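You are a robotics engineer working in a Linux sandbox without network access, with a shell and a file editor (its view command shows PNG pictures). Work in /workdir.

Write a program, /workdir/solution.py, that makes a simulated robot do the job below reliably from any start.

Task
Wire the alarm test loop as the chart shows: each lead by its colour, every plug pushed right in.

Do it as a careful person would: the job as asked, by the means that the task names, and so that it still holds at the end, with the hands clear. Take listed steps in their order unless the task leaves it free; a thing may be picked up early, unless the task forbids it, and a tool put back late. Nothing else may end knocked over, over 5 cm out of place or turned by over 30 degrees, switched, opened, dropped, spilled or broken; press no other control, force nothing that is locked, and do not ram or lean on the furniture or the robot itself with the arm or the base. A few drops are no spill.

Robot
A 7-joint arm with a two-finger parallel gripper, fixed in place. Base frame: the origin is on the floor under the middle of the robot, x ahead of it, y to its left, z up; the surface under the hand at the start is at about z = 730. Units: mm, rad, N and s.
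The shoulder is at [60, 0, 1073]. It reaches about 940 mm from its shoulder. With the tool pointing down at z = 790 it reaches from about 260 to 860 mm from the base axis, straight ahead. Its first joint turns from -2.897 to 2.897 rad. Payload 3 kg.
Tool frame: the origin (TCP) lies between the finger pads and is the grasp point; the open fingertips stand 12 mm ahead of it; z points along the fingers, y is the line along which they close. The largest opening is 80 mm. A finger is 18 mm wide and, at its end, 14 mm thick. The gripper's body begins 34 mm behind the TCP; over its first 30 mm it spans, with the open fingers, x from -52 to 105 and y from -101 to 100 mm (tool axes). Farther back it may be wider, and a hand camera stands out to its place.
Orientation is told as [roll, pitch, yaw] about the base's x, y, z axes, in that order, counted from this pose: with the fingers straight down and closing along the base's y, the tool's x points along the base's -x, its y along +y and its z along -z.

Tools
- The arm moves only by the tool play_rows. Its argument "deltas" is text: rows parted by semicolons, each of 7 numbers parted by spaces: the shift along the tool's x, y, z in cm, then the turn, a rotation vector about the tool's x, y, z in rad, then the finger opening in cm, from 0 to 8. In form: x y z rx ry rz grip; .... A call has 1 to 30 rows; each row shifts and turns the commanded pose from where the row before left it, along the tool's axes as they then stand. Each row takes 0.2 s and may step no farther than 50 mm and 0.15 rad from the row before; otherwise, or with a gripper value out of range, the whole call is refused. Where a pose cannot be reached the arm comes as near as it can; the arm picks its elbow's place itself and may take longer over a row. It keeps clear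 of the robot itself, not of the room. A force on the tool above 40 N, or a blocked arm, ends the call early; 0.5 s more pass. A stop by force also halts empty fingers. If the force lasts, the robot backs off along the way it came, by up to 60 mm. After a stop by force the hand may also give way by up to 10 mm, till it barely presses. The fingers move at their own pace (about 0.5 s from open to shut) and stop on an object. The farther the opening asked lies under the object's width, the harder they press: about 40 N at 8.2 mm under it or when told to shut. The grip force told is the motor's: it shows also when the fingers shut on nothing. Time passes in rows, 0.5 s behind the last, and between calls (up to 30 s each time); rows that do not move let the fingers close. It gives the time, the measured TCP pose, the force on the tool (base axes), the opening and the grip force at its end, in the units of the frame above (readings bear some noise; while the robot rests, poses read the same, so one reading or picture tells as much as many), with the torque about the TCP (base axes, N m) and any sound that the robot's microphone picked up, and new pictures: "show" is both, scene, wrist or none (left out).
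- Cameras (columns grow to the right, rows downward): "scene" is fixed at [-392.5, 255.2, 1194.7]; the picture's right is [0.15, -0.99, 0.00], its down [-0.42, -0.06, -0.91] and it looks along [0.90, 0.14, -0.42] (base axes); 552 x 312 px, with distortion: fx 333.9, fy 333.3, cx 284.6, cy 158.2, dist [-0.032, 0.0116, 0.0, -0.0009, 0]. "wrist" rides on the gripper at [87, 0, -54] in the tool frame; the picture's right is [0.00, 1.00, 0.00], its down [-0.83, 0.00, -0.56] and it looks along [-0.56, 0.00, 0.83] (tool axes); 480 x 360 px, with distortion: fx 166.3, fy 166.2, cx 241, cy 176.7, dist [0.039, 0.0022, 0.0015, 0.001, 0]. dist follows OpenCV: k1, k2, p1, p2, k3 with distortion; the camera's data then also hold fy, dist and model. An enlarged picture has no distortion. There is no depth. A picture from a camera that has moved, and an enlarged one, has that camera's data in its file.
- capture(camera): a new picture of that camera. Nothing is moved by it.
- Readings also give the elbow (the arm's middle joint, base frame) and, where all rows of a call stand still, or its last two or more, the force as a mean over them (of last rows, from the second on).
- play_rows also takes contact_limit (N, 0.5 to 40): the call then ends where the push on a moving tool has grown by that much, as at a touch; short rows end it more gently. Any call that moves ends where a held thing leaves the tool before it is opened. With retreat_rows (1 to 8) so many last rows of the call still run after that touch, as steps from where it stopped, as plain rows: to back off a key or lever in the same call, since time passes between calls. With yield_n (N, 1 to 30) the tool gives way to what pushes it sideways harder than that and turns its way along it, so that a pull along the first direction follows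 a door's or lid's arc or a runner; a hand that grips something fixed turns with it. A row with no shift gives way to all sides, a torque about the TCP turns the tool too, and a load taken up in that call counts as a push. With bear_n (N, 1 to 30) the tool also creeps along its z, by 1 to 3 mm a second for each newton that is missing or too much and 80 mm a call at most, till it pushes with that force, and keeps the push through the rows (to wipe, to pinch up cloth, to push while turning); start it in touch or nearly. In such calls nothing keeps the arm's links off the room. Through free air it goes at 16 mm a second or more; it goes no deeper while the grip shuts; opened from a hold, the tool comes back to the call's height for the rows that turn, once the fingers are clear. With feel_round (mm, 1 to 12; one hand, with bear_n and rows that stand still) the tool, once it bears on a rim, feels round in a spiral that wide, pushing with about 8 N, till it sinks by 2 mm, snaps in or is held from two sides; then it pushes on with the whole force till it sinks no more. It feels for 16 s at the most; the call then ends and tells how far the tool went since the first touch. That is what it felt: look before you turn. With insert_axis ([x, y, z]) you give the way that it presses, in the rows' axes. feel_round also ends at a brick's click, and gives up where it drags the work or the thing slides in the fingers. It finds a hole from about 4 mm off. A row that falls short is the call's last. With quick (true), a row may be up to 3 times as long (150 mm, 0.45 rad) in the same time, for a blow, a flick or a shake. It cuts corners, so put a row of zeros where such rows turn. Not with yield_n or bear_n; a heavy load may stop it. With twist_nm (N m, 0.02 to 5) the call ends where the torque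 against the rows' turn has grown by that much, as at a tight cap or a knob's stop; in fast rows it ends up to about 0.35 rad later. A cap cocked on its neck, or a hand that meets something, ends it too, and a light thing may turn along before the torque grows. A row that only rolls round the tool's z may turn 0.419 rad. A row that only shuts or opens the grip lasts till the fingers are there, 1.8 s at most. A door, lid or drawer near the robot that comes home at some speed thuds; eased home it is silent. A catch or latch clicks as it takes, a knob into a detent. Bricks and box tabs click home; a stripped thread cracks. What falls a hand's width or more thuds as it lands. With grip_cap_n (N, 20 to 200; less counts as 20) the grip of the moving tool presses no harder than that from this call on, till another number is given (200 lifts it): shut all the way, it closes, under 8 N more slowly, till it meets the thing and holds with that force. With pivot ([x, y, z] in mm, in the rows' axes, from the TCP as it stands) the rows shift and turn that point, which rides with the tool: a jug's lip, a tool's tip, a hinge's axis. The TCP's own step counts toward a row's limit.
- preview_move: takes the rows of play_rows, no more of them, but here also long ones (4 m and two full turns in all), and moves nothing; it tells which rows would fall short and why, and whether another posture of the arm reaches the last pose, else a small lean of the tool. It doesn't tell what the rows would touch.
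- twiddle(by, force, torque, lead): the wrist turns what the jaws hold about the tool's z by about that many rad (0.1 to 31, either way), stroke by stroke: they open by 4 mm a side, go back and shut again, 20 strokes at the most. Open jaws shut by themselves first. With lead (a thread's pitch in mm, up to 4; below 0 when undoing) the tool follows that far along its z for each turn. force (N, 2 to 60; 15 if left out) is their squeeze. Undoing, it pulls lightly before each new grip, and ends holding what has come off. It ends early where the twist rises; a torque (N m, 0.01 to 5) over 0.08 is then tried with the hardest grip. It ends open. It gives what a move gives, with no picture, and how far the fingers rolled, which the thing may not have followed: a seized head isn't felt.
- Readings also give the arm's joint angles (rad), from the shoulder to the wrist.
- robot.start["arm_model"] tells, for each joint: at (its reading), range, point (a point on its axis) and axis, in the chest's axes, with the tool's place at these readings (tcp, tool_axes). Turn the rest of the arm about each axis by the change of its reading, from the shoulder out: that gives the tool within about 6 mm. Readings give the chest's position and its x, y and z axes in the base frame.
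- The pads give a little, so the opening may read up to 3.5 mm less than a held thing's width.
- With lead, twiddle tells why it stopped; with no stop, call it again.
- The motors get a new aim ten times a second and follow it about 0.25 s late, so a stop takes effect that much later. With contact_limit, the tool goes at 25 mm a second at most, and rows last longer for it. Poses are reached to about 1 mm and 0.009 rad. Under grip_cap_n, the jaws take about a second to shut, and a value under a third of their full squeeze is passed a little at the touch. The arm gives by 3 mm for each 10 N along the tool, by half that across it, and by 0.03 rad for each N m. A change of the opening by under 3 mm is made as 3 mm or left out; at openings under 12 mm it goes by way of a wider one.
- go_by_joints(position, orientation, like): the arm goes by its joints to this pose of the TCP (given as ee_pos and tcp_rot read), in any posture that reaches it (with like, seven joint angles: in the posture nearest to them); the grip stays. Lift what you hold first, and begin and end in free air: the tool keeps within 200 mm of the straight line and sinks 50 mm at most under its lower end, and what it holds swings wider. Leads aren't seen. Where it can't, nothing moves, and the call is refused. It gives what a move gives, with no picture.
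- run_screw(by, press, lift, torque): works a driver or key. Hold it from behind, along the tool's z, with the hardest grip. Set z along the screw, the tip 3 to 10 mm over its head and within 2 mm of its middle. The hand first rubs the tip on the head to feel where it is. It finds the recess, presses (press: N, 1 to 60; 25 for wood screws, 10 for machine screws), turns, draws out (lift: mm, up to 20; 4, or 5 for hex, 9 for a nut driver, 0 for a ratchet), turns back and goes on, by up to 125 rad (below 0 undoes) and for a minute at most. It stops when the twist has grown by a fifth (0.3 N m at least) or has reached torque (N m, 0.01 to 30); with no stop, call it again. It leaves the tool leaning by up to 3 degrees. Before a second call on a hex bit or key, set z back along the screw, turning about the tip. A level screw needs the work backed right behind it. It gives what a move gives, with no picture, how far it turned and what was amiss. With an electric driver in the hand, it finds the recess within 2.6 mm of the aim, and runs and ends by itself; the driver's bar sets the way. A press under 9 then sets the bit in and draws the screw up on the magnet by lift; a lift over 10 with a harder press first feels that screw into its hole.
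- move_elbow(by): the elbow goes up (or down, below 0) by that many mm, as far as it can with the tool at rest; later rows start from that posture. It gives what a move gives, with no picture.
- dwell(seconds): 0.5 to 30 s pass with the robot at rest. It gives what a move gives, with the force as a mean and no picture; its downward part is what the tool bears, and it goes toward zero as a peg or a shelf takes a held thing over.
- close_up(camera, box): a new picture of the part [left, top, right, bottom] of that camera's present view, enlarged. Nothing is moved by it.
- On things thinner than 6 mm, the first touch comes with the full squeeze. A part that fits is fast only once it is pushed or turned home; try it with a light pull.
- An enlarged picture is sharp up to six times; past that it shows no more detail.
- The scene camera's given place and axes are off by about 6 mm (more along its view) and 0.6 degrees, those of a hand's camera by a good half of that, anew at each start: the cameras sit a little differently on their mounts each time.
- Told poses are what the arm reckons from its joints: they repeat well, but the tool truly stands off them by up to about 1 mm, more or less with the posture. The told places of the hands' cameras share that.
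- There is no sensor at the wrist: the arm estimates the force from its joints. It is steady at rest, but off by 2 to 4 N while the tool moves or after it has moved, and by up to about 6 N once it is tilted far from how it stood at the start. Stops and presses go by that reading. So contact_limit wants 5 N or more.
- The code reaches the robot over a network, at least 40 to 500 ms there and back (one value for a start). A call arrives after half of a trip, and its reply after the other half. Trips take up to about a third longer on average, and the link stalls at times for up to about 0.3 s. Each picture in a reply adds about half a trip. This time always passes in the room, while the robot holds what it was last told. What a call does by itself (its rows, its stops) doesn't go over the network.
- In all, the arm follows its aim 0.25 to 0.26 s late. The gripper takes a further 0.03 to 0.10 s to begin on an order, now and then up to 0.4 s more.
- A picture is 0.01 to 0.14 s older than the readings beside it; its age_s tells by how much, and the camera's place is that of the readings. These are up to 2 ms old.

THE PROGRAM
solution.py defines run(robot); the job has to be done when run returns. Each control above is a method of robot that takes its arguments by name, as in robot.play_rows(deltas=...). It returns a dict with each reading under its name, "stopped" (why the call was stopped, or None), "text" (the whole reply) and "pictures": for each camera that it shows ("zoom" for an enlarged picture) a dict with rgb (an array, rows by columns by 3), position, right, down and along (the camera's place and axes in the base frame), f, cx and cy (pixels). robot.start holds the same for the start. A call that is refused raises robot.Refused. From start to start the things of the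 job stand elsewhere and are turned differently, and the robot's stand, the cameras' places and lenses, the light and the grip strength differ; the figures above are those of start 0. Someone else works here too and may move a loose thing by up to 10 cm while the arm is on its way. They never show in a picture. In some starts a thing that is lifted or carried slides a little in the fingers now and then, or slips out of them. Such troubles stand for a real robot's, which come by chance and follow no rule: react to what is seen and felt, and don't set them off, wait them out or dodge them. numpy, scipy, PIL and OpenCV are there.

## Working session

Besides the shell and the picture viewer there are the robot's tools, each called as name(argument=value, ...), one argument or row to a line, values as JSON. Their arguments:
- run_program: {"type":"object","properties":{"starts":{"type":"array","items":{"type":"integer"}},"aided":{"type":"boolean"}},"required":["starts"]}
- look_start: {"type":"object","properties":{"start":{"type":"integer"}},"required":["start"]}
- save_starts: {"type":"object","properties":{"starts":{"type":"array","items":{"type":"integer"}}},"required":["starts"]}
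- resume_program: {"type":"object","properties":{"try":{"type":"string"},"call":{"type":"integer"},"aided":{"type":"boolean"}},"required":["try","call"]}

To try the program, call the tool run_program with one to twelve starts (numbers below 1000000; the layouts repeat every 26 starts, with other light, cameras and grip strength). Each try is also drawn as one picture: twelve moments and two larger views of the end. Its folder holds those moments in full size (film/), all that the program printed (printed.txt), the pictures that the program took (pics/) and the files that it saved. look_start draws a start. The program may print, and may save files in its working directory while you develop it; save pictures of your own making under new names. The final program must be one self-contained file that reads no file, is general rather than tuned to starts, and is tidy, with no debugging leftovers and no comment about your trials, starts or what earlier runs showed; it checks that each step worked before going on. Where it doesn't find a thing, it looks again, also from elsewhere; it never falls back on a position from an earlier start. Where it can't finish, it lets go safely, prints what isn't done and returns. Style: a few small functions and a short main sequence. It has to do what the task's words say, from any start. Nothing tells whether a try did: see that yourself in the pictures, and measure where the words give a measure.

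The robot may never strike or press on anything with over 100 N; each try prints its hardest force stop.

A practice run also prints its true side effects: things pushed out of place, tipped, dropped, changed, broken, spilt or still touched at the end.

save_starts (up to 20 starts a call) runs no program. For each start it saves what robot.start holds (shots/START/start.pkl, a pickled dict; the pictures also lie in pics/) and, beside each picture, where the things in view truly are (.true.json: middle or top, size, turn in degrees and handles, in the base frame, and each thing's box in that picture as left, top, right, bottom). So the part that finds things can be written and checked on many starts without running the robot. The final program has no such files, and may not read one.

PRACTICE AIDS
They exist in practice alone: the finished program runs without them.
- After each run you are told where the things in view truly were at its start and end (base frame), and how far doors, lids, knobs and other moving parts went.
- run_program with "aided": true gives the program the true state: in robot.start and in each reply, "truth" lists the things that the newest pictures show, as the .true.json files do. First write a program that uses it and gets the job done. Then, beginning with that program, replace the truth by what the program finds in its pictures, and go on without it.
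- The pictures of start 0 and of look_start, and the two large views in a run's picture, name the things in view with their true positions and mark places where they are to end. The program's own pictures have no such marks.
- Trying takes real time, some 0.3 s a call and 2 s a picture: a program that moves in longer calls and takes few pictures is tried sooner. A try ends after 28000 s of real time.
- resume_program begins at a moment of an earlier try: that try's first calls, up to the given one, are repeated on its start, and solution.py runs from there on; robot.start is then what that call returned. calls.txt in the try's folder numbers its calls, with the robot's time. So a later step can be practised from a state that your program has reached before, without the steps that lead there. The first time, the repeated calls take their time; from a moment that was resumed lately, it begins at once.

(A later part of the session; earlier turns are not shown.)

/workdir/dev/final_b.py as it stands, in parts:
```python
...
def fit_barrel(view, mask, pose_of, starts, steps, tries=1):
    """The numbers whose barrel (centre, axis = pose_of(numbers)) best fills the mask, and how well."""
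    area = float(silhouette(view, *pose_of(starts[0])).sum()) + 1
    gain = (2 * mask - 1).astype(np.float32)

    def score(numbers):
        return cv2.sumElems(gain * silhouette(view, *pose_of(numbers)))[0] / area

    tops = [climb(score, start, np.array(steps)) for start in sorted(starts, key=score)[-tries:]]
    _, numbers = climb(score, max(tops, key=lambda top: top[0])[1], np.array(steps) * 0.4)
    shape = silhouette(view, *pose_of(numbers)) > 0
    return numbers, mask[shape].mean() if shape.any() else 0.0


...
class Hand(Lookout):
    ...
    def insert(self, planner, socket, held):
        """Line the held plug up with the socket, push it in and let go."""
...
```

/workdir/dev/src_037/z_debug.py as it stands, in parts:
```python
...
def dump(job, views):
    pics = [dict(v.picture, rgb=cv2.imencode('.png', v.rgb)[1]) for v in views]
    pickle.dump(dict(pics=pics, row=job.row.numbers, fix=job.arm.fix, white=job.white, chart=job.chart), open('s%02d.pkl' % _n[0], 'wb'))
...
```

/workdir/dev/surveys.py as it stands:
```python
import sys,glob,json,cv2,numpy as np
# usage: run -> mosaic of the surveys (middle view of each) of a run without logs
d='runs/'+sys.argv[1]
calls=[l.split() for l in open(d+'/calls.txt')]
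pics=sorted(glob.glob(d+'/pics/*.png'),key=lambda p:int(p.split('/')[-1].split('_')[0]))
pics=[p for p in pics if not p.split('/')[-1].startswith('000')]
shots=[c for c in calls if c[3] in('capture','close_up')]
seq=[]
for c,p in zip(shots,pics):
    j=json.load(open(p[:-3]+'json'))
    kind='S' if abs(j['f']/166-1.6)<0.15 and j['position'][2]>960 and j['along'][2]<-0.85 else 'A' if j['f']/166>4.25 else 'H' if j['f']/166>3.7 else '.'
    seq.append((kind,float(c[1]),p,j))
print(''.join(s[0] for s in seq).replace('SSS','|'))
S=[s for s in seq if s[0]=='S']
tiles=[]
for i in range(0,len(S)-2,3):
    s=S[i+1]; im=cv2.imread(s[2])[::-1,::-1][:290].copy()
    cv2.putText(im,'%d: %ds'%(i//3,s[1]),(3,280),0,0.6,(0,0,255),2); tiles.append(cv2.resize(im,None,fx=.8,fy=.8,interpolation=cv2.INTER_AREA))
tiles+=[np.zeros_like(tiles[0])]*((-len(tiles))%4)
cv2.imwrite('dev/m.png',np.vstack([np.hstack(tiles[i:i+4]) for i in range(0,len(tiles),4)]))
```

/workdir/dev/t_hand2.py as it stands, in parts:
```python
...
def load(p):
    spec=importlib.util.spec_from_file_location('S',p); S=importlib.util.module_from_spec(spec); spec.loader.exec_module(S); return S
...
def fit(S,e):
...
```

```bash
cd /workdir; sed 's/gain = (2 \* mask - 1).astype/gain = (3 * mask - 2).astype/' dev/final_b.py > dev/try_g.py; diff dev/final_b.py dev/try_g.py; cat > dev/t_hand3.py <<'E'
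import sys; sys.path.insert(0,'/workdir/dev')
from t_hand2 import *
S=load(sys.argv[1]); out=[]
for e in D:
    g=fit(S,e); out.append((g['found'],g['filled'],g['out'] is not None))
pickle.dump(out,open(sys.argv[1][:-3]+'.fit.pkl','wb'))
E
export OMP_NUM_THREADS=1; (time python3 dev/t_hand3.py dev/final_b.py) 2>&1 | grep real & (time python3 dev/t_hand3.py dev/try_g.py) 2>&1 | grep real; wait; python3 dev/t_hand2.py dev/try_g.py "e['filled']<0.9"
```

```text
442c442
<     gain = (2 * mask - 1).astype(np.float32)
---
>     gain = (3 * mask - 2).astype(np.float32)
real	1m45.086s
real	1m47.769s
28 [ 5.4  0.1  5.4 40.2] 0.99 | log [10.   1.5  7.  -0.6] 0.76 1235 way False
29 [ 4.6  0.2  4.  34.2] 0.99 | log [  3.8   1.8  14.5 -39.8] 0.74 1367 way False
30 [ 5.5  0.1  4.6 36.7] 0.99 | log [24.8  1.9 -4.  13.4] 0.75 1571 way False
31 [ 3.3  0.2  7.2 34.2] 0.99 | log [16.9  2.   3.5 11.2] 0.76 1772 way False
32 [ 1.1  0.1  4.6 25.1] 0.97 | log [13.4  1.3  3.   3.8] 0.74 2179 way False
33 [ 9.2  0.1  3.8 33.8] 0.99 | log [36.8  1.8 -9.7 18.4] 0.72 2344 way False
34 [ 5.1  0.2 10.3 36.6] 0.99 | log [14.4  1.8  8.3 14.1] 0.74 2511 way False
35 [ 5.5  0.4  4.  31.4] 0.98 | log [19.5  2.1  1.4 11.2] 0.8 3185 way False
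36 [11.3  0.6  3.2 33.2] 0.96 | log [ 20.5   2.6   8.4 -32.5] 0.73 3311 way False
37 [ 5.3  0.2  6.8 33.6] 0.99 | log [10.5  0.9  8.6  7.1] 0.77 3520 way False
446 [-0.5  0.1  8.2 25.6] 0.98 | log [ 6.6  1.1 10.   3.9] 0.78 1025 way False
447 [-1.6  0.2  9.1 32.9] 0.99 | log [11.6  1.2  5.9 10.9] 0.77 1237 way False
```

```bash
cd /workdir; python3 - <<'E'
import pickle,numpy as np
D=pickle.load(open('dev/hand_set.pkl','rb')); A=pickle.load(open('dev/final_b.fit.pkl','rb')); B=pickle.load(open('dev/try_g.fit.pkl','rb'))
def tip(f): return f[:3]+44*np.array([-np.cos(f[3]),0,np.sin(f[3])])
for L in (10,15,20,25):
    I=[i for i,e in enumerate(D) if e['filled']>0.9 and abs(e['held'][3]*57.3-L)<2.5]
    d=np.array([np.r_[(B[i][0]-A[i][0])*[1,1,1,57.3],(tip(B[i][0])-tip(A[i][0]))@[np.sin(A[i][0][3]),0,np.cos(A[i][0][3])]] for i in I])
    print(L,len(I),'mean',d.mean(0).round(2),'sd',d.std(0).round(2),'max',abs(d).max(0).round(1))
    d=np.array([(A[i][0]-D[i]['held'])*[1,1,1,57.3] for i in I]); print('   old-held median',np.median(d,0).round(1),'iqr',(np.percentile(d,75,0)-np.percentile(d,25,0)).round(1))
    d=np.array([(B[i][0]-D[i]['held'])*[1,1,1,57.3] for i in I]); print('   new-held median',np.median(d,0).round(1),'iqr',(np.percentile(d,75,0)-np.percentile(d,25,0)).round(1))
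print([ (i,a[2],b[2]) for i,(a,b) in enumerate(zip(A,B)) if a[2]!=b[2]])
E
```

```text
10 333 mean [-0.78 -0.01  0.5   0.15  0.51] sd [0.94 0.05 0.64 0.71 0.38] max [4.  0.3 2.8 2.5 2.6]
   old-held median [-2.1 -0.1  0.2 -2. ] iqr [2.3 0.3 1.9 2. ]
   new-held median [-2.9 -0.1  0.6 -1.9] iqr [1.8 0.3 1.6 1.9]
15 11 mean [-0.16  0.01  0.04  0.56  0.41] sd [0.67 0.03 0.55 0.85 0.25] max [1.5 0.1 1.4 3.  1. ]
   old-held median [-2.  -0.1  0.8 -4.6] iqr [2.4 0.1 1.8 3.5]
   new-held median [-2.4 -0.1  0.9 -3.7] iqr [2.8 0.1 1.4 3.3]
20 55 mean [-0.47 -0.01  0.31  0.04  0.17] sd [1.27 0.03 0.93 0.94 0.31] max [6.2 0.1 4.6 4.3 1. ]
   old-held median [ 0.  -0.1 -1.3 -0.2] iqr [3.9 0.3 3.  4.8]
   new-held median [-0.4 -0.1 -1.2 -0.2] iqr [3.5 0.3 2.9 3.6]
25 38 mean [-1.29 -0.03  0.71  0.44  0.62] sd [2.67 0.07 0.87 2.61 2.46] max [17.   0.2  5.  16.  15.5]
   old-held median [ 1.3 -0.2 -2.8 -0.6] iqr [2.  0.3 1.3 2. ]
   new-held median [ 0.7 -0.2 -2.4 -0.6] iqr [2.3 0.3 1.2 2. ]
[(28, False, True), (30, False, True), (31, False, True), (33, False, True), (35, False, True), (37, False, True), (342, False, True), (447, False, True)]
```

View /workdir/dev/m.png

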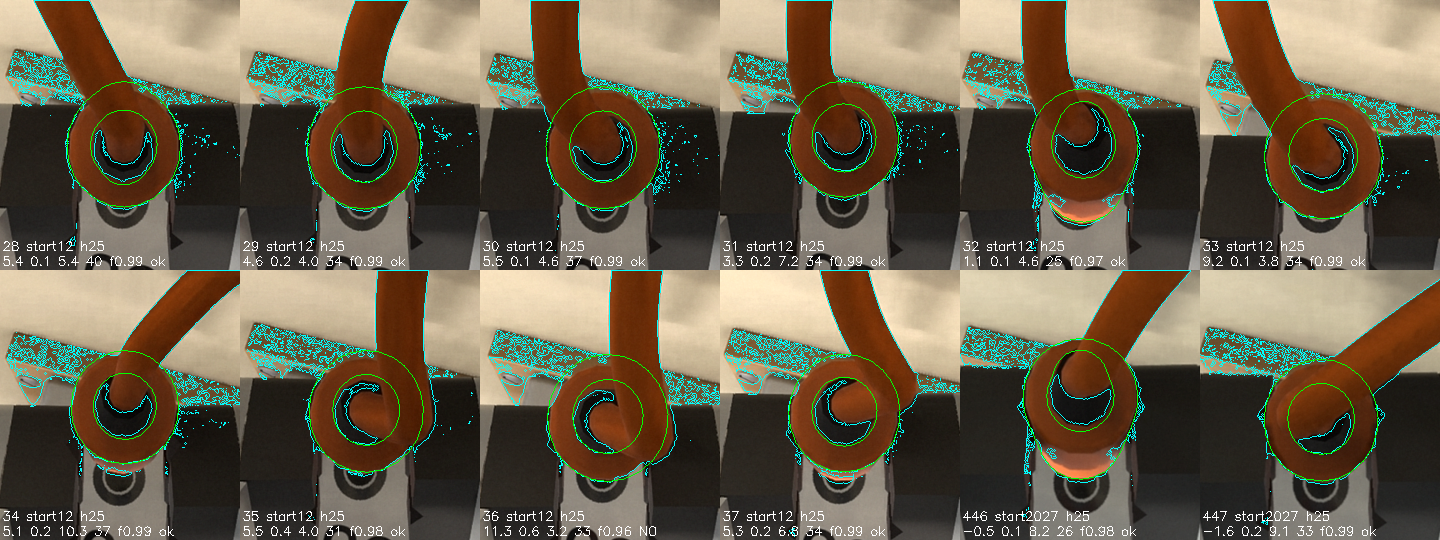

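```bash
cd /workdir; md5sum solution.py dev/final_b.py
```

```text
dc198646c81b50ad3a40e9e7cfa745e5  solution.py
dc198646c81b50ad3a40e9e7cfa745e5  dev/final_b.py
```

run_program(
  starts=[3012,3013,3014,3015,3016,3017,3018],
)

```text
start 3012: the program ran to its end; ended at 892 s after 501 calls; force stops 0; side effects: none; picture: runs/039_start3012/film.png
truly, at the start (base frame, mm): red lead middle [377.0, 446.0, 733.0]; red plug middle [145.0, 422.0, 737.0], turned 96.0 degrees; red plug middle [603.0, 404.0, 739.0], turned 65.0 degrees; yellow lead middle [526.0, 300.0, 733.0]; yellow plug middle [291.0, 278.0, 737.0], turned 96.0 degrees; yellow plug middle [761.0, 324.0, 737.0], turned 96.0 degrees; green lead middle [433.0, 385.0, 733.0]; green plug middle [197.0, 380.0, 737.0], turned 91.0 degrees; green plug middle [669.0, 391.0, 737.0], turned 92.0 degrees; blue lead middle [425.0, 324.0, 733.0]; blue plug middle [189.0, 322.0, 737.0], turned 91.0 degrees; blue plug middle [661.0, 328.0, 737.0], turned 91.0 degrees; orange lead middle [541.0, 472.0, 734.0]; orange plug middle [308.0, 432.0, 737.0], turned 100.0 degrees; orange plug middle [774.0, 505.0, 737.0], turned 98.0 degrees
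truly, at the end (base frame, mm): red lead middle [326.0, 424.0, 743.0]; red plug middle [165.0, 516.0, 761.0], turned 0.0 degrees; red plug middle [489.0, 516.0, 761.0], turned -180.0 degrees; yellow lead middle [270.0, 389.0, 742.0]; yellow plug middle [298.0, 516.0, 761.0], turned 0.0 degrees; yellow plug middle [223.0, 516.0, 761.0], turned 180.0 degrees; green lead middle [461.0, 398.0, 745.0]; green plug middle [356.0, 516.0, 761.0], turned 2.0 degrees; green plug middle [564.0, 516.0, 761.0], turned 3.0 degrees; blue lead middle [672.0, 390.0, 741.0]; blue plug middle [697.0, 516.0, 761.0], turned 0.0 degrees; blue plug middle [622.0, 516.0, 761.0], turned -180.0 degrees; orange lead middle [597.0, 426.0, 741.0]; orange plug middle [755.0, 516.0, 761.0], turned 0.0 degrees; orange plug middle [431.0, 516.0, 761.0], turned 180.0 degrees

start 3013: the program ran to its end; ended at 1161 s after 591 calls; force stops 0; side effects: none; picture: runs/039_start3013/film.png
truly, at the start (base frame, mm): red lead middle [303.0, 510.0, 733.0]; red plug middle [67.0, 508.0, 737.0], turned 91.0 degrees; red plug middle [532.0, 469.0, 737.0], turned 69.0 degrees; yellow lead middle [464.0, 338.0, 733.0]; yellow plug middle [228.0, 333.0, 737.0], turned 91.0 degrees; yellow plug middle [700.0, 344.0, 737.0], turned 91.0 degrees; green lead middle [413.0, 423.0, 733.0]; green plug middle [177.0, 429.0, 737.0], turned 89.0 degrees; green plug middle [649.0, 418.0, 737.0], turned 89.0 degrees; blue lead middle [336.0, 367.0, 733.0]; blue plug middle [100.0, 366.0, 737.0], turned 90.0 degrees; blue plug middle [572.0, 369.0, 737.0], turned 90.0 degrees; orange lead middle [429.0, 531.0, 733.0]; orange plug middle [193.0, 540.0, 737.0], turned 88.0 degrees; orange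 plug middle [665.0, 523.0, 737.0], turned 88.0 degrees; yellow dust cap middle [-15.0, 420.0, 744.0], turned 0.0 degrees
truly, at the end (base frame, mm): red lead middle [275.0, 474.0, 747.0]; red plug middle [115.0, 566.0, 761.0], turned 0.0 degrees; red plug middle [439.0, 566.0, 761.0], turned 180.0 degrees; yellow lead middle [244.0, 451.0, 741.0]; yellow plug middle [248.0, 566.0, 761.0], turned 0.0 degrees; yellow plug middle [173.0, 566.0, 761.0], turned 180.0 degrees; green lead middle [409.0, 446.0, 743.0]; green plug middle [514.0, 566.0, 761.0], turned 0.0 degrees; green plug middle [306.0, 566.0, 761.0], turned 180.0 degrees; blue lead middle [601.0, 440.0, 742.0]; blue plug middle [647.0, 566.0, 761.0], turned 0.0 degrees; blue plug middle [572.0, 566.0, 761.0], turned -180.0 degrees; orange lead middle [546.0, 473.0, 741.0]; orange plug middle [381.0, 566.0, 761.0], turned 0.0 degrees; orange plug middle [705.0, 566.0, 761.0], turned 180.0 degrees

start 3014: the program ran to its end; ended at 1028 s after 517 calls; force stops 0; side effects: none; picture: runs/039_start3014/film.png
truly, at the start (base frame, mm): red lead middle [337.0, 461.0, 733.0]; red plug middle [102.0, 438.0, 737.0], turned 95.0 degrees; red plug middle [572.0, 481.0, 737.0], turned 95.0 degrees; yellow lead middle [508.0, 278.0, 733.0]; yellow plug middle [272.0, 275.0, 737.0], turned 91.0 degrees; yellow plug middle [744.0, 283.0, 737.0], turned 91.0 degrees; green lead middle [427.0, 373.0, 733.0]; green plug middle [191.0, 375.0, 737.0], turned 90.0 degrees; green plug middle [662.0, 373.0, 737.0], turned 90.0 degrees; blue lead middle [414.0, 321.0, 733.0]; blue plug middle [179.0, 332.0, 737.0], turned 88.0 degrees; blue plug middle [650.0, 313.0, 737.0], turned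 88.0 degrees; orange lead middle [552.0, 452.0, 733.0]; orange plug middle [316.0, 449.0, 737.0], turned 91.0 degrees; orange plug middle [788.0, 457.0, 737.0], turned 91.0 degrees
truly, at the end (base frame, mm): red lead middle [327.0, 425.0, 741.0]; red plug middle [165.0, 516.0, 761.0], turned 0.0 degrees; red plug middle [489.0, 516.0, 761.0], turned -180.0 degrees; yellow lead middle [276.0, 390.0, 742.0]; yellow plug middle [298.0, 516.0, 761.0], turned 0.0 degrees; yellow plug middle [223.0, 516.0, 761.0], turned 180.0 degrees; green lead middle [467.0, 396.0, 744.0]; green plug middle [564.0, 516.0, 761.0], turned 0.0 degrees; green plug middle [356.0, 516.0, 761.0], turned 180.0 degrees; blue lead middle [671.0, 389.0, 741.0]; blue plug middle [622.0, 516.0, 761.0], turned 0.0 degrees; blue plug middle [697.0, 516.0, 761.0], turned -180.0 degrees; orange lead middle [599.0, 426.0, 742.0]; orange plug middle [431.0, 516.0, 761.0], turned 0.0 degrees; orange plug middle [755.0, 516.0, 761.0], turned -179.0 degrees

start 3015: the program ran to its end; ended at 1254 s after 570 calls; force stops 0; side effects: none; picture: runs/039_start3015/film.png
truly, at the start (base frame, mm): red lead middle [407.0, 415.0, 733.0]; red plug middle [171.0, 416.0, 737.0], turned 90.0 degrees; red plug middle [643.0, 412.0, 737.0], turned 89.0 degrees; yellow lead middle [518.0, 288.0, 733.0]; yellow plug middle [282.0, 292.0, 737.0], turned 89.0 degrees; yellow plug middle [754.0, 286.0, 737.0], turned 89.0 degrees; green lead middle [552.0, 351.0, 733.0]; green plug middle [316.0, 360.0, 737.0], turned 88.0 degrees; green plug middle [788.0, 345.0, 737.0], turned 88.0 degrees; blue lead middle [423.0, 311.0, 733.0]; blue plug middle [187.0, 313.0, 737.0], turned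 90.0 degrees; blue plug middle [659.0, 311.0, 737.0], turned 90.0 degrees; orange lead middle [400.0, 479.0, 733.0]; orange plug middle [164.0, 495.0, 737.0], turned 86.0 degrees; orange plug middle [635.0, 465.0, 737.0], turned 86.0 degrees
truly, at the end (base frame, mm): red lead middle [325.0, 426.0, 741.0]; red plug middle [489.0, 516.0, 761.0], turned 0.0 degrees; red plug middle [165.0, 516.0, 761.0], turned -180.0 degrees; yellow lead middle [293.0, 399.0, 744.0]; yellow plug middle [298.0, 516.0, 761.0], turned 0.0 degrees; yellow plug middle [223.0, 516.0, 761.0], turned -180.0 degrees; green lead middle [460.0, 396.0, 742.0]; green plug middle [356.0, 516.0, 761.0], turned 0.0 degrees; green plug middle [564.0, 516.0, 761.0], turned -180.0 degrees; blue lead middle [644.0, 390.0, 741.0]; blue plug middle [622.0, 516.0, 761.0], turned 0.0 degrees; blue plug middle [697.0, 516.0, 761.0], turned -180.0 degrees; orange lead middle [593.0, 426.0, 748.0]; orange plug middle [431.0, 516.0, 761.0], turned 0.0 degrees; orange plug middle [755.0, 516.0, 761.0], turned -180.0 degrees

start 3016: the program ran to its end; ended at 1278 s after 592 calls; force stops 0; side effects: none; picture: runs/039_start3016/film.png
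truly, at the start (base frame, mm): red lead middle [317.0, 433.0, 733.0]; red plug middle [84.0, 392.0, 737.0], turned 100.0 degrees; red plug middle [550.0, 471.0, 737.0], turned 100.0 degrees; yellow lead middle [479.0, 298.0, 733.0]; yellow plug middle [243.0, 289.0, 737.0], turned 92.0 degrees; yellow plug middle [715.0, 310.0, 737.0], turned 92.0 degrees; green lead middle [422.0, 487.0, 733.0]; green plug middle [187.0, 478.0, 737.0], turned 93.0 degrees; green plug middle [658.0, 499.0, 737.0], turned 93.0 degrees; blue lead middle [320.0, 343.0, 733.0]; blue plug middle [84.0, 343.0, 737.0], turned 90.0 degrees; blue plug middle [556.0, 344.0, 737.0], turned 90.0 degrees; orange lead middle [413.0, 411.0, 733.0]; orange plug middle [179.0, 381.0, 737.0], turned 97.0 degrees; orange plug middle [647.0, 443.0, 737.0], turned 97.0 degrees; yellow dust cap middle [-15.0, 370.0, 744.0], turned 0.0 degrees
truly, at the end (base frame, mm): red lead middle [276.0, 425.0, 741.0]; red plug middle [115.0, 516.0, 761.0], turned 0.0 degrees; red plug middle [439.0, 516.0, 761.0], turned -180.0 degrees; yellow lead middle [224.0, 390.0, 742.0]; yellow plug middle [248.0, 516.0, 761.0], turned 0.0 degrees; yellow plug middle [173.0, 516.0, 761.0], turned -180.0 degrees; green lead middle [410.0, 397.0, 745.0]; green plug middle [306.0, 516.0, 761.0], turned 0.0 degrees; green plug middle [514.0, 516.0, 761.0], turned 1.0 degrees; blue lead middle [588.0, 393.0, 742.0]; blue plug middle [647.0, 516.0, 761.0], turned 0.0 degrees; blue plug middle [572.0, 516.0, 761.0], turned -180.0 degrees; orange lead middle [544.0, 425.0, 742.0]; orange plug middle [381.0, 516.0, 761.0], turned 0.0 degrees; orange plug middle [705.0, 516.0, 761.0], turned -180.0 degrees

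start 3017: the program ran to its end; ended at 953 s after 519 calls; force stops 0; side effects: none; picture: runs/039_start3017/film.png
truly, at the start (base frame, mm): red lead middle [457.0, 486.0, 733.0]; red plug middle [221.0, 488.0, 737.0], turned 92.0 degrees; red plug middle [693.0, 481.0, 737.0], turned 91.0 degrees; yellow lead middle [516.0, 305.0, 733.0]; yellow plug middle [280.0, 294.0, 737.0], turned 93.0 degrees; yellow plug middle [752.0, 318.0, 737.0], turned 93.0 degrees; green lead middle [379.0, 466.0, 733.0]; green plug middle [143.0, 478.0, 737.0], turned 88.0 degrees; green plug middle [614.0, 464.0, 737.0], turned 88.0 degrees; blue lead middle [395.0, 390.0, 733.0]; blue plug middle [159.0, 395.0, 737.0], turned 89.0 degrees; blue plug middle [631.0, 387.0, 737.0], turned 89.0 degrees; orange lead middle [517.0, 418.0, 733.0]; orange plug middle [281.0, 429.0, 737.0], turned 87.0 degrees; orange plug middle [753.0, 408.0, 737.0], turned 87.0 degrees
truly, at the end (base frame, mm): red lead middle [327.0, 425.0, 741.0]; red plug middle [165.0, 516.0, 761.0], turned 0.0 degrees; red plug middle [489.0, 516.0, 761.0], turned -180.0 degrees; yellow lead middle [263.0, 388.0, 743.0]; yellow plug middle [298.0, 516.0, 761.0], turned 1.0 degrees; yellow plug middle [223.0, 516.0, 761.0], turned -180.0 degrees; green lead middle [459.0, 395.0, 742.0]; green plug middle [564.0, 516.0, 761.0], turned 0.0 degrees; green plug middle [356.0, 516.0, 761.0], turned 180.0 degrees; blue lead middle [627.0, 457.0, 740.0]; blue plug middle [697.0, 516.0, 761.0], turned 0.0 degrees; blue plug middle [622.0, 516.0, 761.0], turned -180.0 degrees; orange lead middle [598.0, 425.0, 744.0]; orange plug middle [431.0, 516.0, 761.0], turned 0.0 degrees; orange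 plug middle [755.0, 516.0, 761.0], turned -180.0 degrees

start 3018: the program ran to its end; ended at 1613 s after 831 calls; force stops 0; side effects: none; picture: runs/039_start3018/film.png
truly, at the start (base frame, mm): red lead middle [489.0, 495.0, 733.0]; red plug middle [253.0, 500.0, 737.0], turned 88.0 degrees; red plug middle [725.0, 487.0, 737.0], turned 88.0 degrees; yellow lead middle [480.0, 301.0, 733.0]; yellow plug middle [244.0, 295.0, 737.0], turned 91.0 degrees; yellow plug middle [716.0, 308.0, 737.0], turned 91.0 degrees; green lead middle [500.0, 387.0, 733.0]; green plug middle [264.0, 377.0, 737.0], turned 93.0 degrees; green plug middle [736.0, 399.0, 737.0], turned 93.0 degrees; blue lead middle [269.0, 453.0, 733.0]; blue plug middle [504.0, 475.0, 737.0], turned 93.0 degrees; orange lead middle [403.0, 453.0, 733.0]; orange plug middle [168.0, 431.0, 737.0], turned 96.0 degrees; orange plug middle [638.0, 479.0, 737.0], turned 96.0 degrees; alarm cover middle [-65.0, 540.0, 752.0], turned 0.0 degrees
truly, at the end (base frame, mm): red lead middle [272.0, 423.0, 751.0]; red plug middle [115.0, 516.0, 761.0], turned 0.0 degrees; red plug middle [439.0, 516.0, 761.0], turned -180.0 degrees; yellow lead middle [235.0, 393.0, 742.0]; yellow plug middle [173.0, 516.0, 761.0], turned 0.0 degrees; yellow plug middle [248.0, 516.0, 761.0], turned -180.0 degrees; green lead middle [407.0, 397.0, 745.0]; green plug middle [306.0, 516.0, 761.0], turned 180.0 degrees; green plug middle [514.0, 516.0, 761.0], turned 0.0 degrees; blue lead middle [596.0, 389.0, 744.0]; blue plug middle [572.0, 516.0, 761.0], turned 0.0 degrees; blue plug middle [647.0, 516.0, 761.0], turned -180.0 degrees; orange lead middle [546.0, 421.0, 752.0]; orange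 plug middle [381.0, 516.0, 761.0], turned -179.0 degrees; orange plug middle [705.0, 516.0, 761.0], turned -2.0 degrees
```

run_program(
  starts=[3019,3020,3021,3022,3023,3024,3025],
)

```text
start 3019: the program ran to its end; ended at 885 s after 499 calls; force stops 0; side effects: none; picture: runs/040_start3019/film.png
truly, at the start (base frame, mm): red lead middle [359.0, 435.0, 733.0]; red plug middle [125.0, 469.0, 737.0], turned 82.0 degrees; red plug middle [592.0, 399.0, 737.0], turned 81.0 degrees; yellow lead middle [391.0, 340.0, 733.0]; yellow plug middle [160.0, 382.0, 737.0], turned 85.0 degrees; yellow plug middle [621.0, 296.0, 737.0], turned 82.0 degrees; green lead middle [518.0, 350.0, 733.0]; green plug middle [283.0, 378.0, 737.0], turned 83.0 degrees; green plug middle [752.0, 324.0, 737.0], turned 85.0 degrees; blue lead middle [406.0, 368.0, 735.0]; blue plug middle [179.0, 339.0, 737.0], turned 85.0 degrees; blue plug middle [597.0, 490.0, 737.0], turned 137.0 degrees; orange lead middle [444.0, 469.0, 733.0]; orange plug middle [210.0, 505.0, 737.0], turned 82.0 degrees; orange plug middle [677.0, 436.0, 737.0], turned 82.0 degrees; alarm cover middle [-15.0, 540.0, 752.0], turned 0.0 degrees
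truly, at the end (base frame, mm): red lead middle [326.0, 426.0, 741.0]; red plug middle [489.0, 516.0, 761.0], turned 0.0 degrees; red plug middle [165.0, 516.0, 761.0], turned -180.0 degrees; yellow lead middle [285.0, 395.0, 743.0]; yellow plug middle [223.0, 516.0, 761.0], turned 0.0 degrees; yellow plug middle [298.0, 516.0, 761.0], turned -180.0 degrees; green lead middle [456.0, 396.0, 746.0]; green plug middle [356.0, 516.0, 761.0], turned -179.0 degrees; green plug middle [564.0, 516.0, 761.0], turned 0.0 degrees; blue lead middle [670.0, 390.0, 742.0]; blue plug middle [697.0, 516.0, 761.0], turned 0.0 degrees; blue plug middle [622.0, 516.0, 761.0], turned -180.0 degrees; orange lead middle [595.0, 428.0, 744.0]; orange plug middle [431.0, 516.0, 761.0], turned -180.0 degrees; orange plug middle [755.0, 516.0, 761.0], turned 0.0 degrees

start 3020: the program ran to its end; ended at 927 s after 499 calls; force stops 0; side effects: none; picture: runs/040_start3020/film.png
truly, at the start (base frame, mm): red lead middle [409.0, 401.0, 733.0]; red plug middle [173.0, 389.0, 737.0], turned 93.0 degrees; red plug middle [645.0, 411.0, 737.0], turned 93.0 degrees; yellow lead middle [551.0, 290.0, 733.0]; yellow plug middle [315.0, 299.0, 737.0], turned 87.0 degrees; yellow plug middle [787.0, 284.0, 737.0], turned 88.0 degrees; green lead middle [526.0, 362.0, 733.0]; green plug middle [290.0, 358.0, 737.0], turned 91.0 degrees; green plug middle [762.0, 368.0, 737.0], turned 91.0 degrees; blue lead middle [448.0, 301.0, 733.0]; blue plug middle [213.0, 278.0, 737.0], turned 96.0 degrees; blue plug middle [683.0, 326.0, 737.0], turned 96.0 degrees; orange lead middle [443.0, 474.0, 733.0]; orange plug middle [207.0, 469.0, 737.0], turned 91.0 degrees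; orange plug middle [679.0, 481.0, 737.0], turned 91.0 degrees; alarm cover middle [-15.0, 540.0, 752.0], turned 0.0 degrees
truly, at the end (base frame, mm): red lead middle [328.0, 423.0, 747.0]; red plug middle [489.0, 516.0, 761.0], turned 0.0 degrees; red plug middle [165.0, 516.0, 761.0], turned -180.0 degrees; yellow lead middle [282.0, 392.0, 741.0]; yellow plug middle [298.0, 516.0, 761.0], turned 0.0 degrees; yellow plug middle [223.0, 516.0, 761.0], turned -180.0 degrees; green lead middle [460.0, 396.0, 743.0]; green plug middle [356.0, 516.0, 761.0], turned 0.0 degrees; green plug middle [564.0, 516.0, 761.0], turned -180.0 degrees; blue lead middle [633.0, 460.0, 740.0]; blue plug middle [697.0, 516.0, 761.0], turned 0.0 degrees; blue plug middle [622.0, 516.0, 761.0], turned -180.0 degrees; orange lead middle [596.0, 428.0, 742.0]; orange plug middle [755.0, 516.0, 761.0], turned 1.0 degrees; orange plug middle [431.0, 516.0, 761.0], turned -180.0 degrees

start 3021: the program ran to its end; ended at 929 s after 516 calls; force stops 0; side effects: none; picture: runs/040_start3021/film.png
truly, at the start (base frame, mm): red lead middle [315.0, 516.0, 733.0]; red plug middle [79.0, 516.0, 737.0], turned 89.0 degrees; red plug middle [551.0, 513.0, 737.0], turned 90.0 degrees; yellow lead middle [499.0, 344.0, 733.0]; yellow plug middle [263.0, 351.0, 737.0], turned 89.0 degrees; yellow plug middle [735.0, 340.0, 737.0], turned 89.0 degrees; green lead middle [465.0, 396.0, 733.0]; green plug middle [229.0, 397.0, 737.0], turned 90.0 degrees; green plug middle [701.0, 397.0, 737.0], turned 90.0 degrees; blue lead middle [355.0, 433.0, 733.0]; blue plug middle [119.0, 434.0, 737.0], turned 90.0 degrees; blue plug middle [591.0, 434.0, 737.0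], turned 90.0 degrees; orange lead middle [432.0, 540.0, 733.0]; orange plug middle [198.0, 559.0, 737.0], turned 80.0 degrees; orange plug middle [668.0, 548.0, 737.0], turned 93.0 degrees; yellow dust cap middle [-15.0, 420.0, 744.0], turned 0.0 degrees
truly, at the end (base frame, mm): red lead middle [275.0, 474.0, 743.0]; red plug middle [115.0, 566.0, 761.0], turned 0.0 degrees; red plug middle [439.0, 566.0, 761.0], turned 180.0 degrees; yellow lead middle [258.0, 500.0, 740.0]; yellow plug middle [173.0, 566.0, 761.0], turned 0.0 degrees; yellow plug middle [248.0, 566.0, 761.0], turned -180.0 degrees; green lead middle [417.0, 446.0, 743.0]; green plug middle [514.0, 566.0, 761.0], turned 0.0 degrees; green plug middle [306.0, 566.0, 761.0], turned 180.0 degrees; blue lead middle [593.0, 441.0, 742.0]; blue plug middle [647.0, 566.0, 761.0], turned 0.0 degrees; blue plug middle [572.0, 566.0, 761.0], turned 180.0 degrees; orange lead middle [545.0, 479.0, 743.0]; orange plug middle [705.0, 566.0, 761.0], turned -179.0 degrees; orange plug middle [381.0, 566.0, 761.0], turned -2.0 degrees

start 3022: the program ran to its end; ended at 1316 s after 658 calls; force stops 0; side effects: none; picture: runs/040_start3022/film.png
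truly, at the start (base frame, mm): red lead middle [349.0, 424.0, 734.0]; red plug middle [115.0, 452.0, 737.0], turned 83.0 degrees; red plug middle [583.0, 395.0, 737.0], turned 86.0 degrees; yellow lead middle [463.0, 315.0, 733.0]; yellow plug middle [228.0, 300.0, 737.0], turned 95.0 degrees; yellow plug middle [698.0, 337.0, 737.0], turned 94.0 degrees; green lead middle [443.0, 428.0, 733.0]; green plug middle [214.0, 485.0, 737.0], turned 76.0 degrees; green plug middle [674.0, 389.0, 737.0], turned 81.0 degrees; blue lead middle [355.0, 324.0, 734.0]; blue plug middle [120.0, 336.0, 737.0], turned 87.0 degrees; blue plug middle [589.0, 295.0, 737.0], turned 80.0 degrees; orange lead middle [459.0, 418.0, 734.0]; orange plug middle [224.0, 431.0, 737.0], turned 91.0 degrees; orange plug middle [688.0, 447.0, 737.0], turned 106.0 degrees
truly, at the end (base frame, mm): red lead middle [276.0, 425.0, 743.0]; red plug middle [439.0, 516.0, 761.0], turned 0.0 degrees; red plug middle [115.0, 516.0, 761.0], turned 180.0 degrees; yellow lead middle [227.0, 390.0, 742.0]; yellow plug middle [248.0, 516.0, 761.0], turned 0.0 degrees; yellow plug middle [173.0, 516.0, 761.0], turned 180.0 degrees; green lead middle [414.0, 396.0, 741.0]; green plug middle [306.0, 516.0, 761.0], turned 0.0 degrees; green plug middle [514.0, 516.0, 761.0], turned -180.0 degrees; blue lead middle [582.0, 472.0, 749.0]; blue plug middle [572.0, 513.0, 761.0], turned 0.0 degrees; blue plug middle [647.0, 516.0, 761.0], turned -180.0 degrees; orange lead middle [544.0, 425.0, 746.0]; orange plug middle [381.0, 516.0, 761.0], turned -180.0 degrees; orange plug middle [705.0, 516.0, 761.0], turned 0.0 degrees

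start 3023: the program ran to its end; ended at 1027 s after 534 calls; force stops 0; side effects: none; picture: runs/040_start3023/film.png
truly, at the start (base frame, mm): red lead middle [269.0, 472.0, 733.0]; red plug middle [33.0, 470.0, 737.0], turned 91.0 degrees; red plug middle [505.0, 474.0, 737.0], turned 90.0 degrees; yellow lead middle [441.0, 307.0, 733.0]; yellow plug middle [205.0, 310.0, 737.0], turned 90.0 degrees; yellow plug middle [677.0, 306.0, 737.0], turned 90.0 degrees; green lead middle [319.0, 386.0, 733.0]; green plug middle [83.0, 392.0, 737.0], turned 89.0 degrees; green plug middle [555.0, 382.0, 737.0], turned 89.0 degrees; blue lead middle [309.0, 336.0, 733.0]; blue plug middle [73.0, 336.0, 737.0], turned 90.0 degrees; blue plug middle [545.0, 337.0, 737.0], turned 90.0 degrees; orange lead middle [382.0, 494.0, 733.0]; orange plug middle [147.0, 496.0, 737.0], turned 93.0 degrees; orange plug middle [618.0, 498.0, 737.0], turned 93.0 degrees; yellow dust cap middle [-65.0, 370.0, 744.0], turned 0.0 degrees
truly, at the end (base frame, mm): red lead middle [226.0, 425.0, 741.0]; red plug middle [65.0, 516.0, 761.0], turned 0.0 degrees; red plug middle [389.0, 516.0, 761.0], turned -180.0 degrees; yellow lead middle [155.0, 389.0, 742.0]; yellow plug middle [198.0, 516.0, 761.0], turned 0.0 degrees; yellow plug middle [123.0, 516.0, 761.0], turned 180.0 degrees; green lead middle [363.0, 397.0, 741.0]; green plug middle [256.0, 516.0, 761.0], turned 0.0 degrees; green plug middle [464.0, 516.0, 761.0], turned -180.0 degrees; blue lead middle [521.0, 403.0, 743.0]; blue plug middle [522.0, 516.0, 761.0], turned 0.0 degrees; blue plug middle [597.0, 516.0, 761.0], turned -180.0 degrees; orange lead middle [496.0, 426.0, 751.0];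 orange plug middle [655.0, 516.0, 761.0], turned -1.0 degrees; orange plug middle [331.0, 516.0, 761.0], turned -180.0 degrees

start 3024: the program ran to its end; ended at 936 s after 476 calls; force stops 0; side effects: none; picture: runs/040_start3024/film.png
truly, at the start (base frame, mm): red lead middle [345.0, 452.0, 733.0]; red plug middle [113.0, 408.0, 737.0], turned 101.0 degrees; red plug middle [577.0, 495.0, 737.0], turned 101.0 degrees; yellow lead middle [504.0, 294.0, 733.0]; yellow plug middle [268.0, 309.0, 737.0], turned 86.0 degrees; yellow plug middle [740.0, 280.0, 737.0], turned 86.0 degrees; green lead middle [483.0, 352.0, 733.0]; green plug middle [249.0, 383.0, 737.0], turned 83.0 degrees; green plug middle [717.0, 323.0, 737.0], turned 83.0 degrees; blue lead middle [342.0, 325.0, 733.0]; blue plug middle [106.0, 323.0, 737.0], turned 91.0 degrees; blue plug middle [578.0, 327.0, 737.0], turned 90.0 degrees; orange lead middle [492.0, 457.0, 733.0]; orange plug middle [262.0, 508.0, 737.0], turned 78.0 degrees; orange plug middle [723.0, 409.0, 737.0], turned 78.0 degrees; yellow dust cap middle [-15.0, 370.0, 744.0], turned 0.0 degrees
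truly, at the end (base frame, mm): red lead middle [275.0, 425.0, 741.0]; red plug middle [115.0, 516.0, 761.0], turned 0.0 degrees; red plug middle [439.0, 516.0, 761.0], turned -180.0 degrees; yellow lead middle [218.0, 389.0, 742.0]; yellow plug middle [248.0, 516.0, 761.0], turned 0.0 degrees; yellow plug middle [173.0, 516.0, 761.0], turned 180.0 degrees; green lead middle [412.0, 396.0, 742.0]; green plug middle [306.0, 516.0, 761.0], turned 0.0 degrees; green plug middle [514.0, 516.0, 761.0], turned -180.0 degrees; blue lead middle [622.0, 390.0, 742.0]; blue plug middle [647.0, 516.0, 761.0], turned 0.0 degrees; blue plug middle [572.0, 516.0, 761.0], turned -180.0 degrees; orange lead middle [543.0, 426.0, 741.0]; orange plug middle [381.0, 516.0, 761.0], turned 0.0 degrees; orange plug middle [705.0, 516.0, 761.0], turned -180.0 degrees

start 3025: the program ran to its end; ended at 1132 s after 557 calls; force stops 0; side effects: none; picture: runs/040_start3025/film.png
truly, at the start (base frame, mm): red lead middle [387.0, 448.0, 733.0]; red plug middle [151.0, 432.0, 737.0], turned 94.0 degrees; red plug middle [622.0, 461.0, 737.0], turned 94.0 degrees; yellow lead middle [428.0, 274.0, 733.0]; yellow plug middle [192.0, 275.0, 737.0], turned 90.0 degrees; yellow plug middle [664.0, 274.0, 737.0], turned 90.0 degrees; green lead middle [548.0, 374.0, 733.0]; green plug middle [312.0, 382.0, 737.0], turned 88.0 degrees; green plug middle [784.0, 367.0, 737.0], turned 88.0 degrees; blue lead middle [446.0, 395.0, 733.0]; blue plug middle [210.0, 386.0, 737.0], turned 92.0 degrees; blue plug middle [682.0, 406.0, 737.0], turned 92.0 degrees; orange lead middle [506.0, 481.0, 733.0]; orange plug middle [270.0, 474.0, 737.0], turned 92.0 degrees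; orange plug middle [742.0, 490.0, 737.0], turned 92.0 degrees
truly, at the end (base frame, mm): red lead middle [326.0, 426.0, 741.0]; red plug middle [165.0, 516.0, 761.0], turned 0.0 degrees; red plug middle [489.0, 516.0, 761.0], turned -180.0 degrees; yellow lead middle [298.0, 402.0, 743.0]; yellow plug middle [298.0, 516.0, 761.0], turned 1.0 degrees; yellow plug middle [223.0, 516.0, 761.0], turned 180.0 degrees; green lead middle [493.0, 412.0, 748.0]; green plug middle [356.0, 516.0, 761.0], turned -1.0 degrees; green plug middle [564.0, 516.0, 761.0], turned -177.0 degrees; blue lead middle [623.0, 406.0, 745.0]; blue plug middle [697.0, 516.0, 761.0], turned 0.0 degrees; blue plug middle [622.0, 516.0, 761.0], turned -180.0 degrees; orange lead middle [587.0, 427.0, 742.0]; orange plug middle [755.0, 516.0, 761.0], turned 2.0 degrees; orange plug middle [431.0, 516.0, 761.0], turned 178.0 degrees
```

```bash
cd /workdir; cat runs/039_*/printed.txt runs/040_*/printed.txt; for s in 039_start3018 040_start3022; do python3 dev/surveys.py $s; done; python3 dev/surveys2.py 040_start3022 0 30 dev/m.png; tail -150 runs/040_start3022/calls.txt | awk '{printf "%s:%s:%s ",$1,$2,substr($4,1,1)}'
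```

```text
.........|||||AH|AH|AH|A|A|A|A|A|A|A|A|A|A|A|AH|AH|AH|A||A|AH|AH||A|A||AH|AH||
.........|AH|AH|AH|AH|AH|AH||AH|AH|AH|AH|||H|||
509:1079.4:p 510:1080.5:p 511:1081.6:p 512:1082.9:p 513:1084.0:p 514:1086.0:p 515:1087.8:g 516:1088.2:c 517:1090.7:p 518:1091.2:c 519:1093.5:p 520:1093.9:c 521:1096.4:p 522:1098.3:g 523:1099.9:p 524:1103.6:p 525:1105.3:p 526:1106.5:p 527:1107.8:p 528:1109.1:p 529:1110.4:p 530:1111.6:p 531:1113.1:p 532:1114.2:p 533:1116.3:p 534:1117.6:p 535:1118.9:g 536:1120.5:p 537:1124.1:p 538:1125.7:p 539:1126.8:p 540:1128.1:p 541:1129.4:p 542:1130.8:p 543:1131.9:p 544:1133.3:p 545:1134.5:p 546:1136.6:p 547:1138.0:p 548:1140.1:g 549:1141.7:p 550:1145.3:p 551:1146.9:p 552:1148.1:p 553:1149.5:p 554:1150.8:p 555:1152.1:p 556:1153.2:p 557:1154.7:p 558:1155.8:p 559:1157.7:p 560:1159.0:p 561:1161.3:g 562:1162.8:p 563:1166.6:p 564:1168.1:p 565:1169.3:p 566:1170.5:p 567:1171.8:p 568:1173.2:p 569:1174.4:p 570:1175.9:p 571:1177.1:p 572:1179.0:p 573:1180.4:p 574:1182.3:g 575:1183.9:p 576:1187.6:p 577:1189.1:p 578:1190.2:p 579:1191.6:p 580:1192.9:p 581:1194.2:p 582:1195.4:p 583:1196.9:p 584:1198.0:p 585:1199.9:p 586:1201.4:p 587:1203.1:g 588:1204.7:p 589:1208.6:p 590:1210.1:p 591:1211.2:p 592:1212.6:p 593:1214.0:p 594:1215.3:p 595:1216.5:p 596:1218.0:p 597:1219.2:p 598:1221.1:p 599:1222.5:p 600:1223.9:g 601:1225.5:p 602:1229.3:p 603:1230.9:p 604:1232.0:p 605:1233.3:p 606:1234.6:p 607:1235.9:p 608:1237.0:p 609:1238.5:p 610:1239.6:p 611:1241.6:p 612:1242.9:p 613:1244.3:g 614:1246.0:p 615:1249.7:p 616:1251.2:p 617:1252.3:p 618:1253.6:p 619:1254.9:p 620:1256.2:p 621:1257.6:p 622:1258.8:p 623:1260.1:p 624:1261.2:p 625:1263.2:p 626:1264.5:p 627:1266.0:g 628:1267.8:p 629:1271.6:p 630:1273.1:p 631:1274.2:p 632:1275.4:p 633:1276.8:p 634:1278.1:p 635:1279.3:p 636:1280.6:p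 637:1281.7:p 638:1283.5:p 639:1284.8:p 640:1286.6:g 641:1288.2:p 642:1291.9:p 643:1293.3:p 644:1294.5:p 645:1295.8:p 646:1297.2:p 647:1298.5:p 648:1299.6:p 649:1301.2:p 650:1302.5:p 651:1304.4:p 652:1306.0:g 653:1306.4:c 654:1308.9:p 655:1309.3:c 656:1311.6:p 657:1312.0:c 658:1315.3:g 
```

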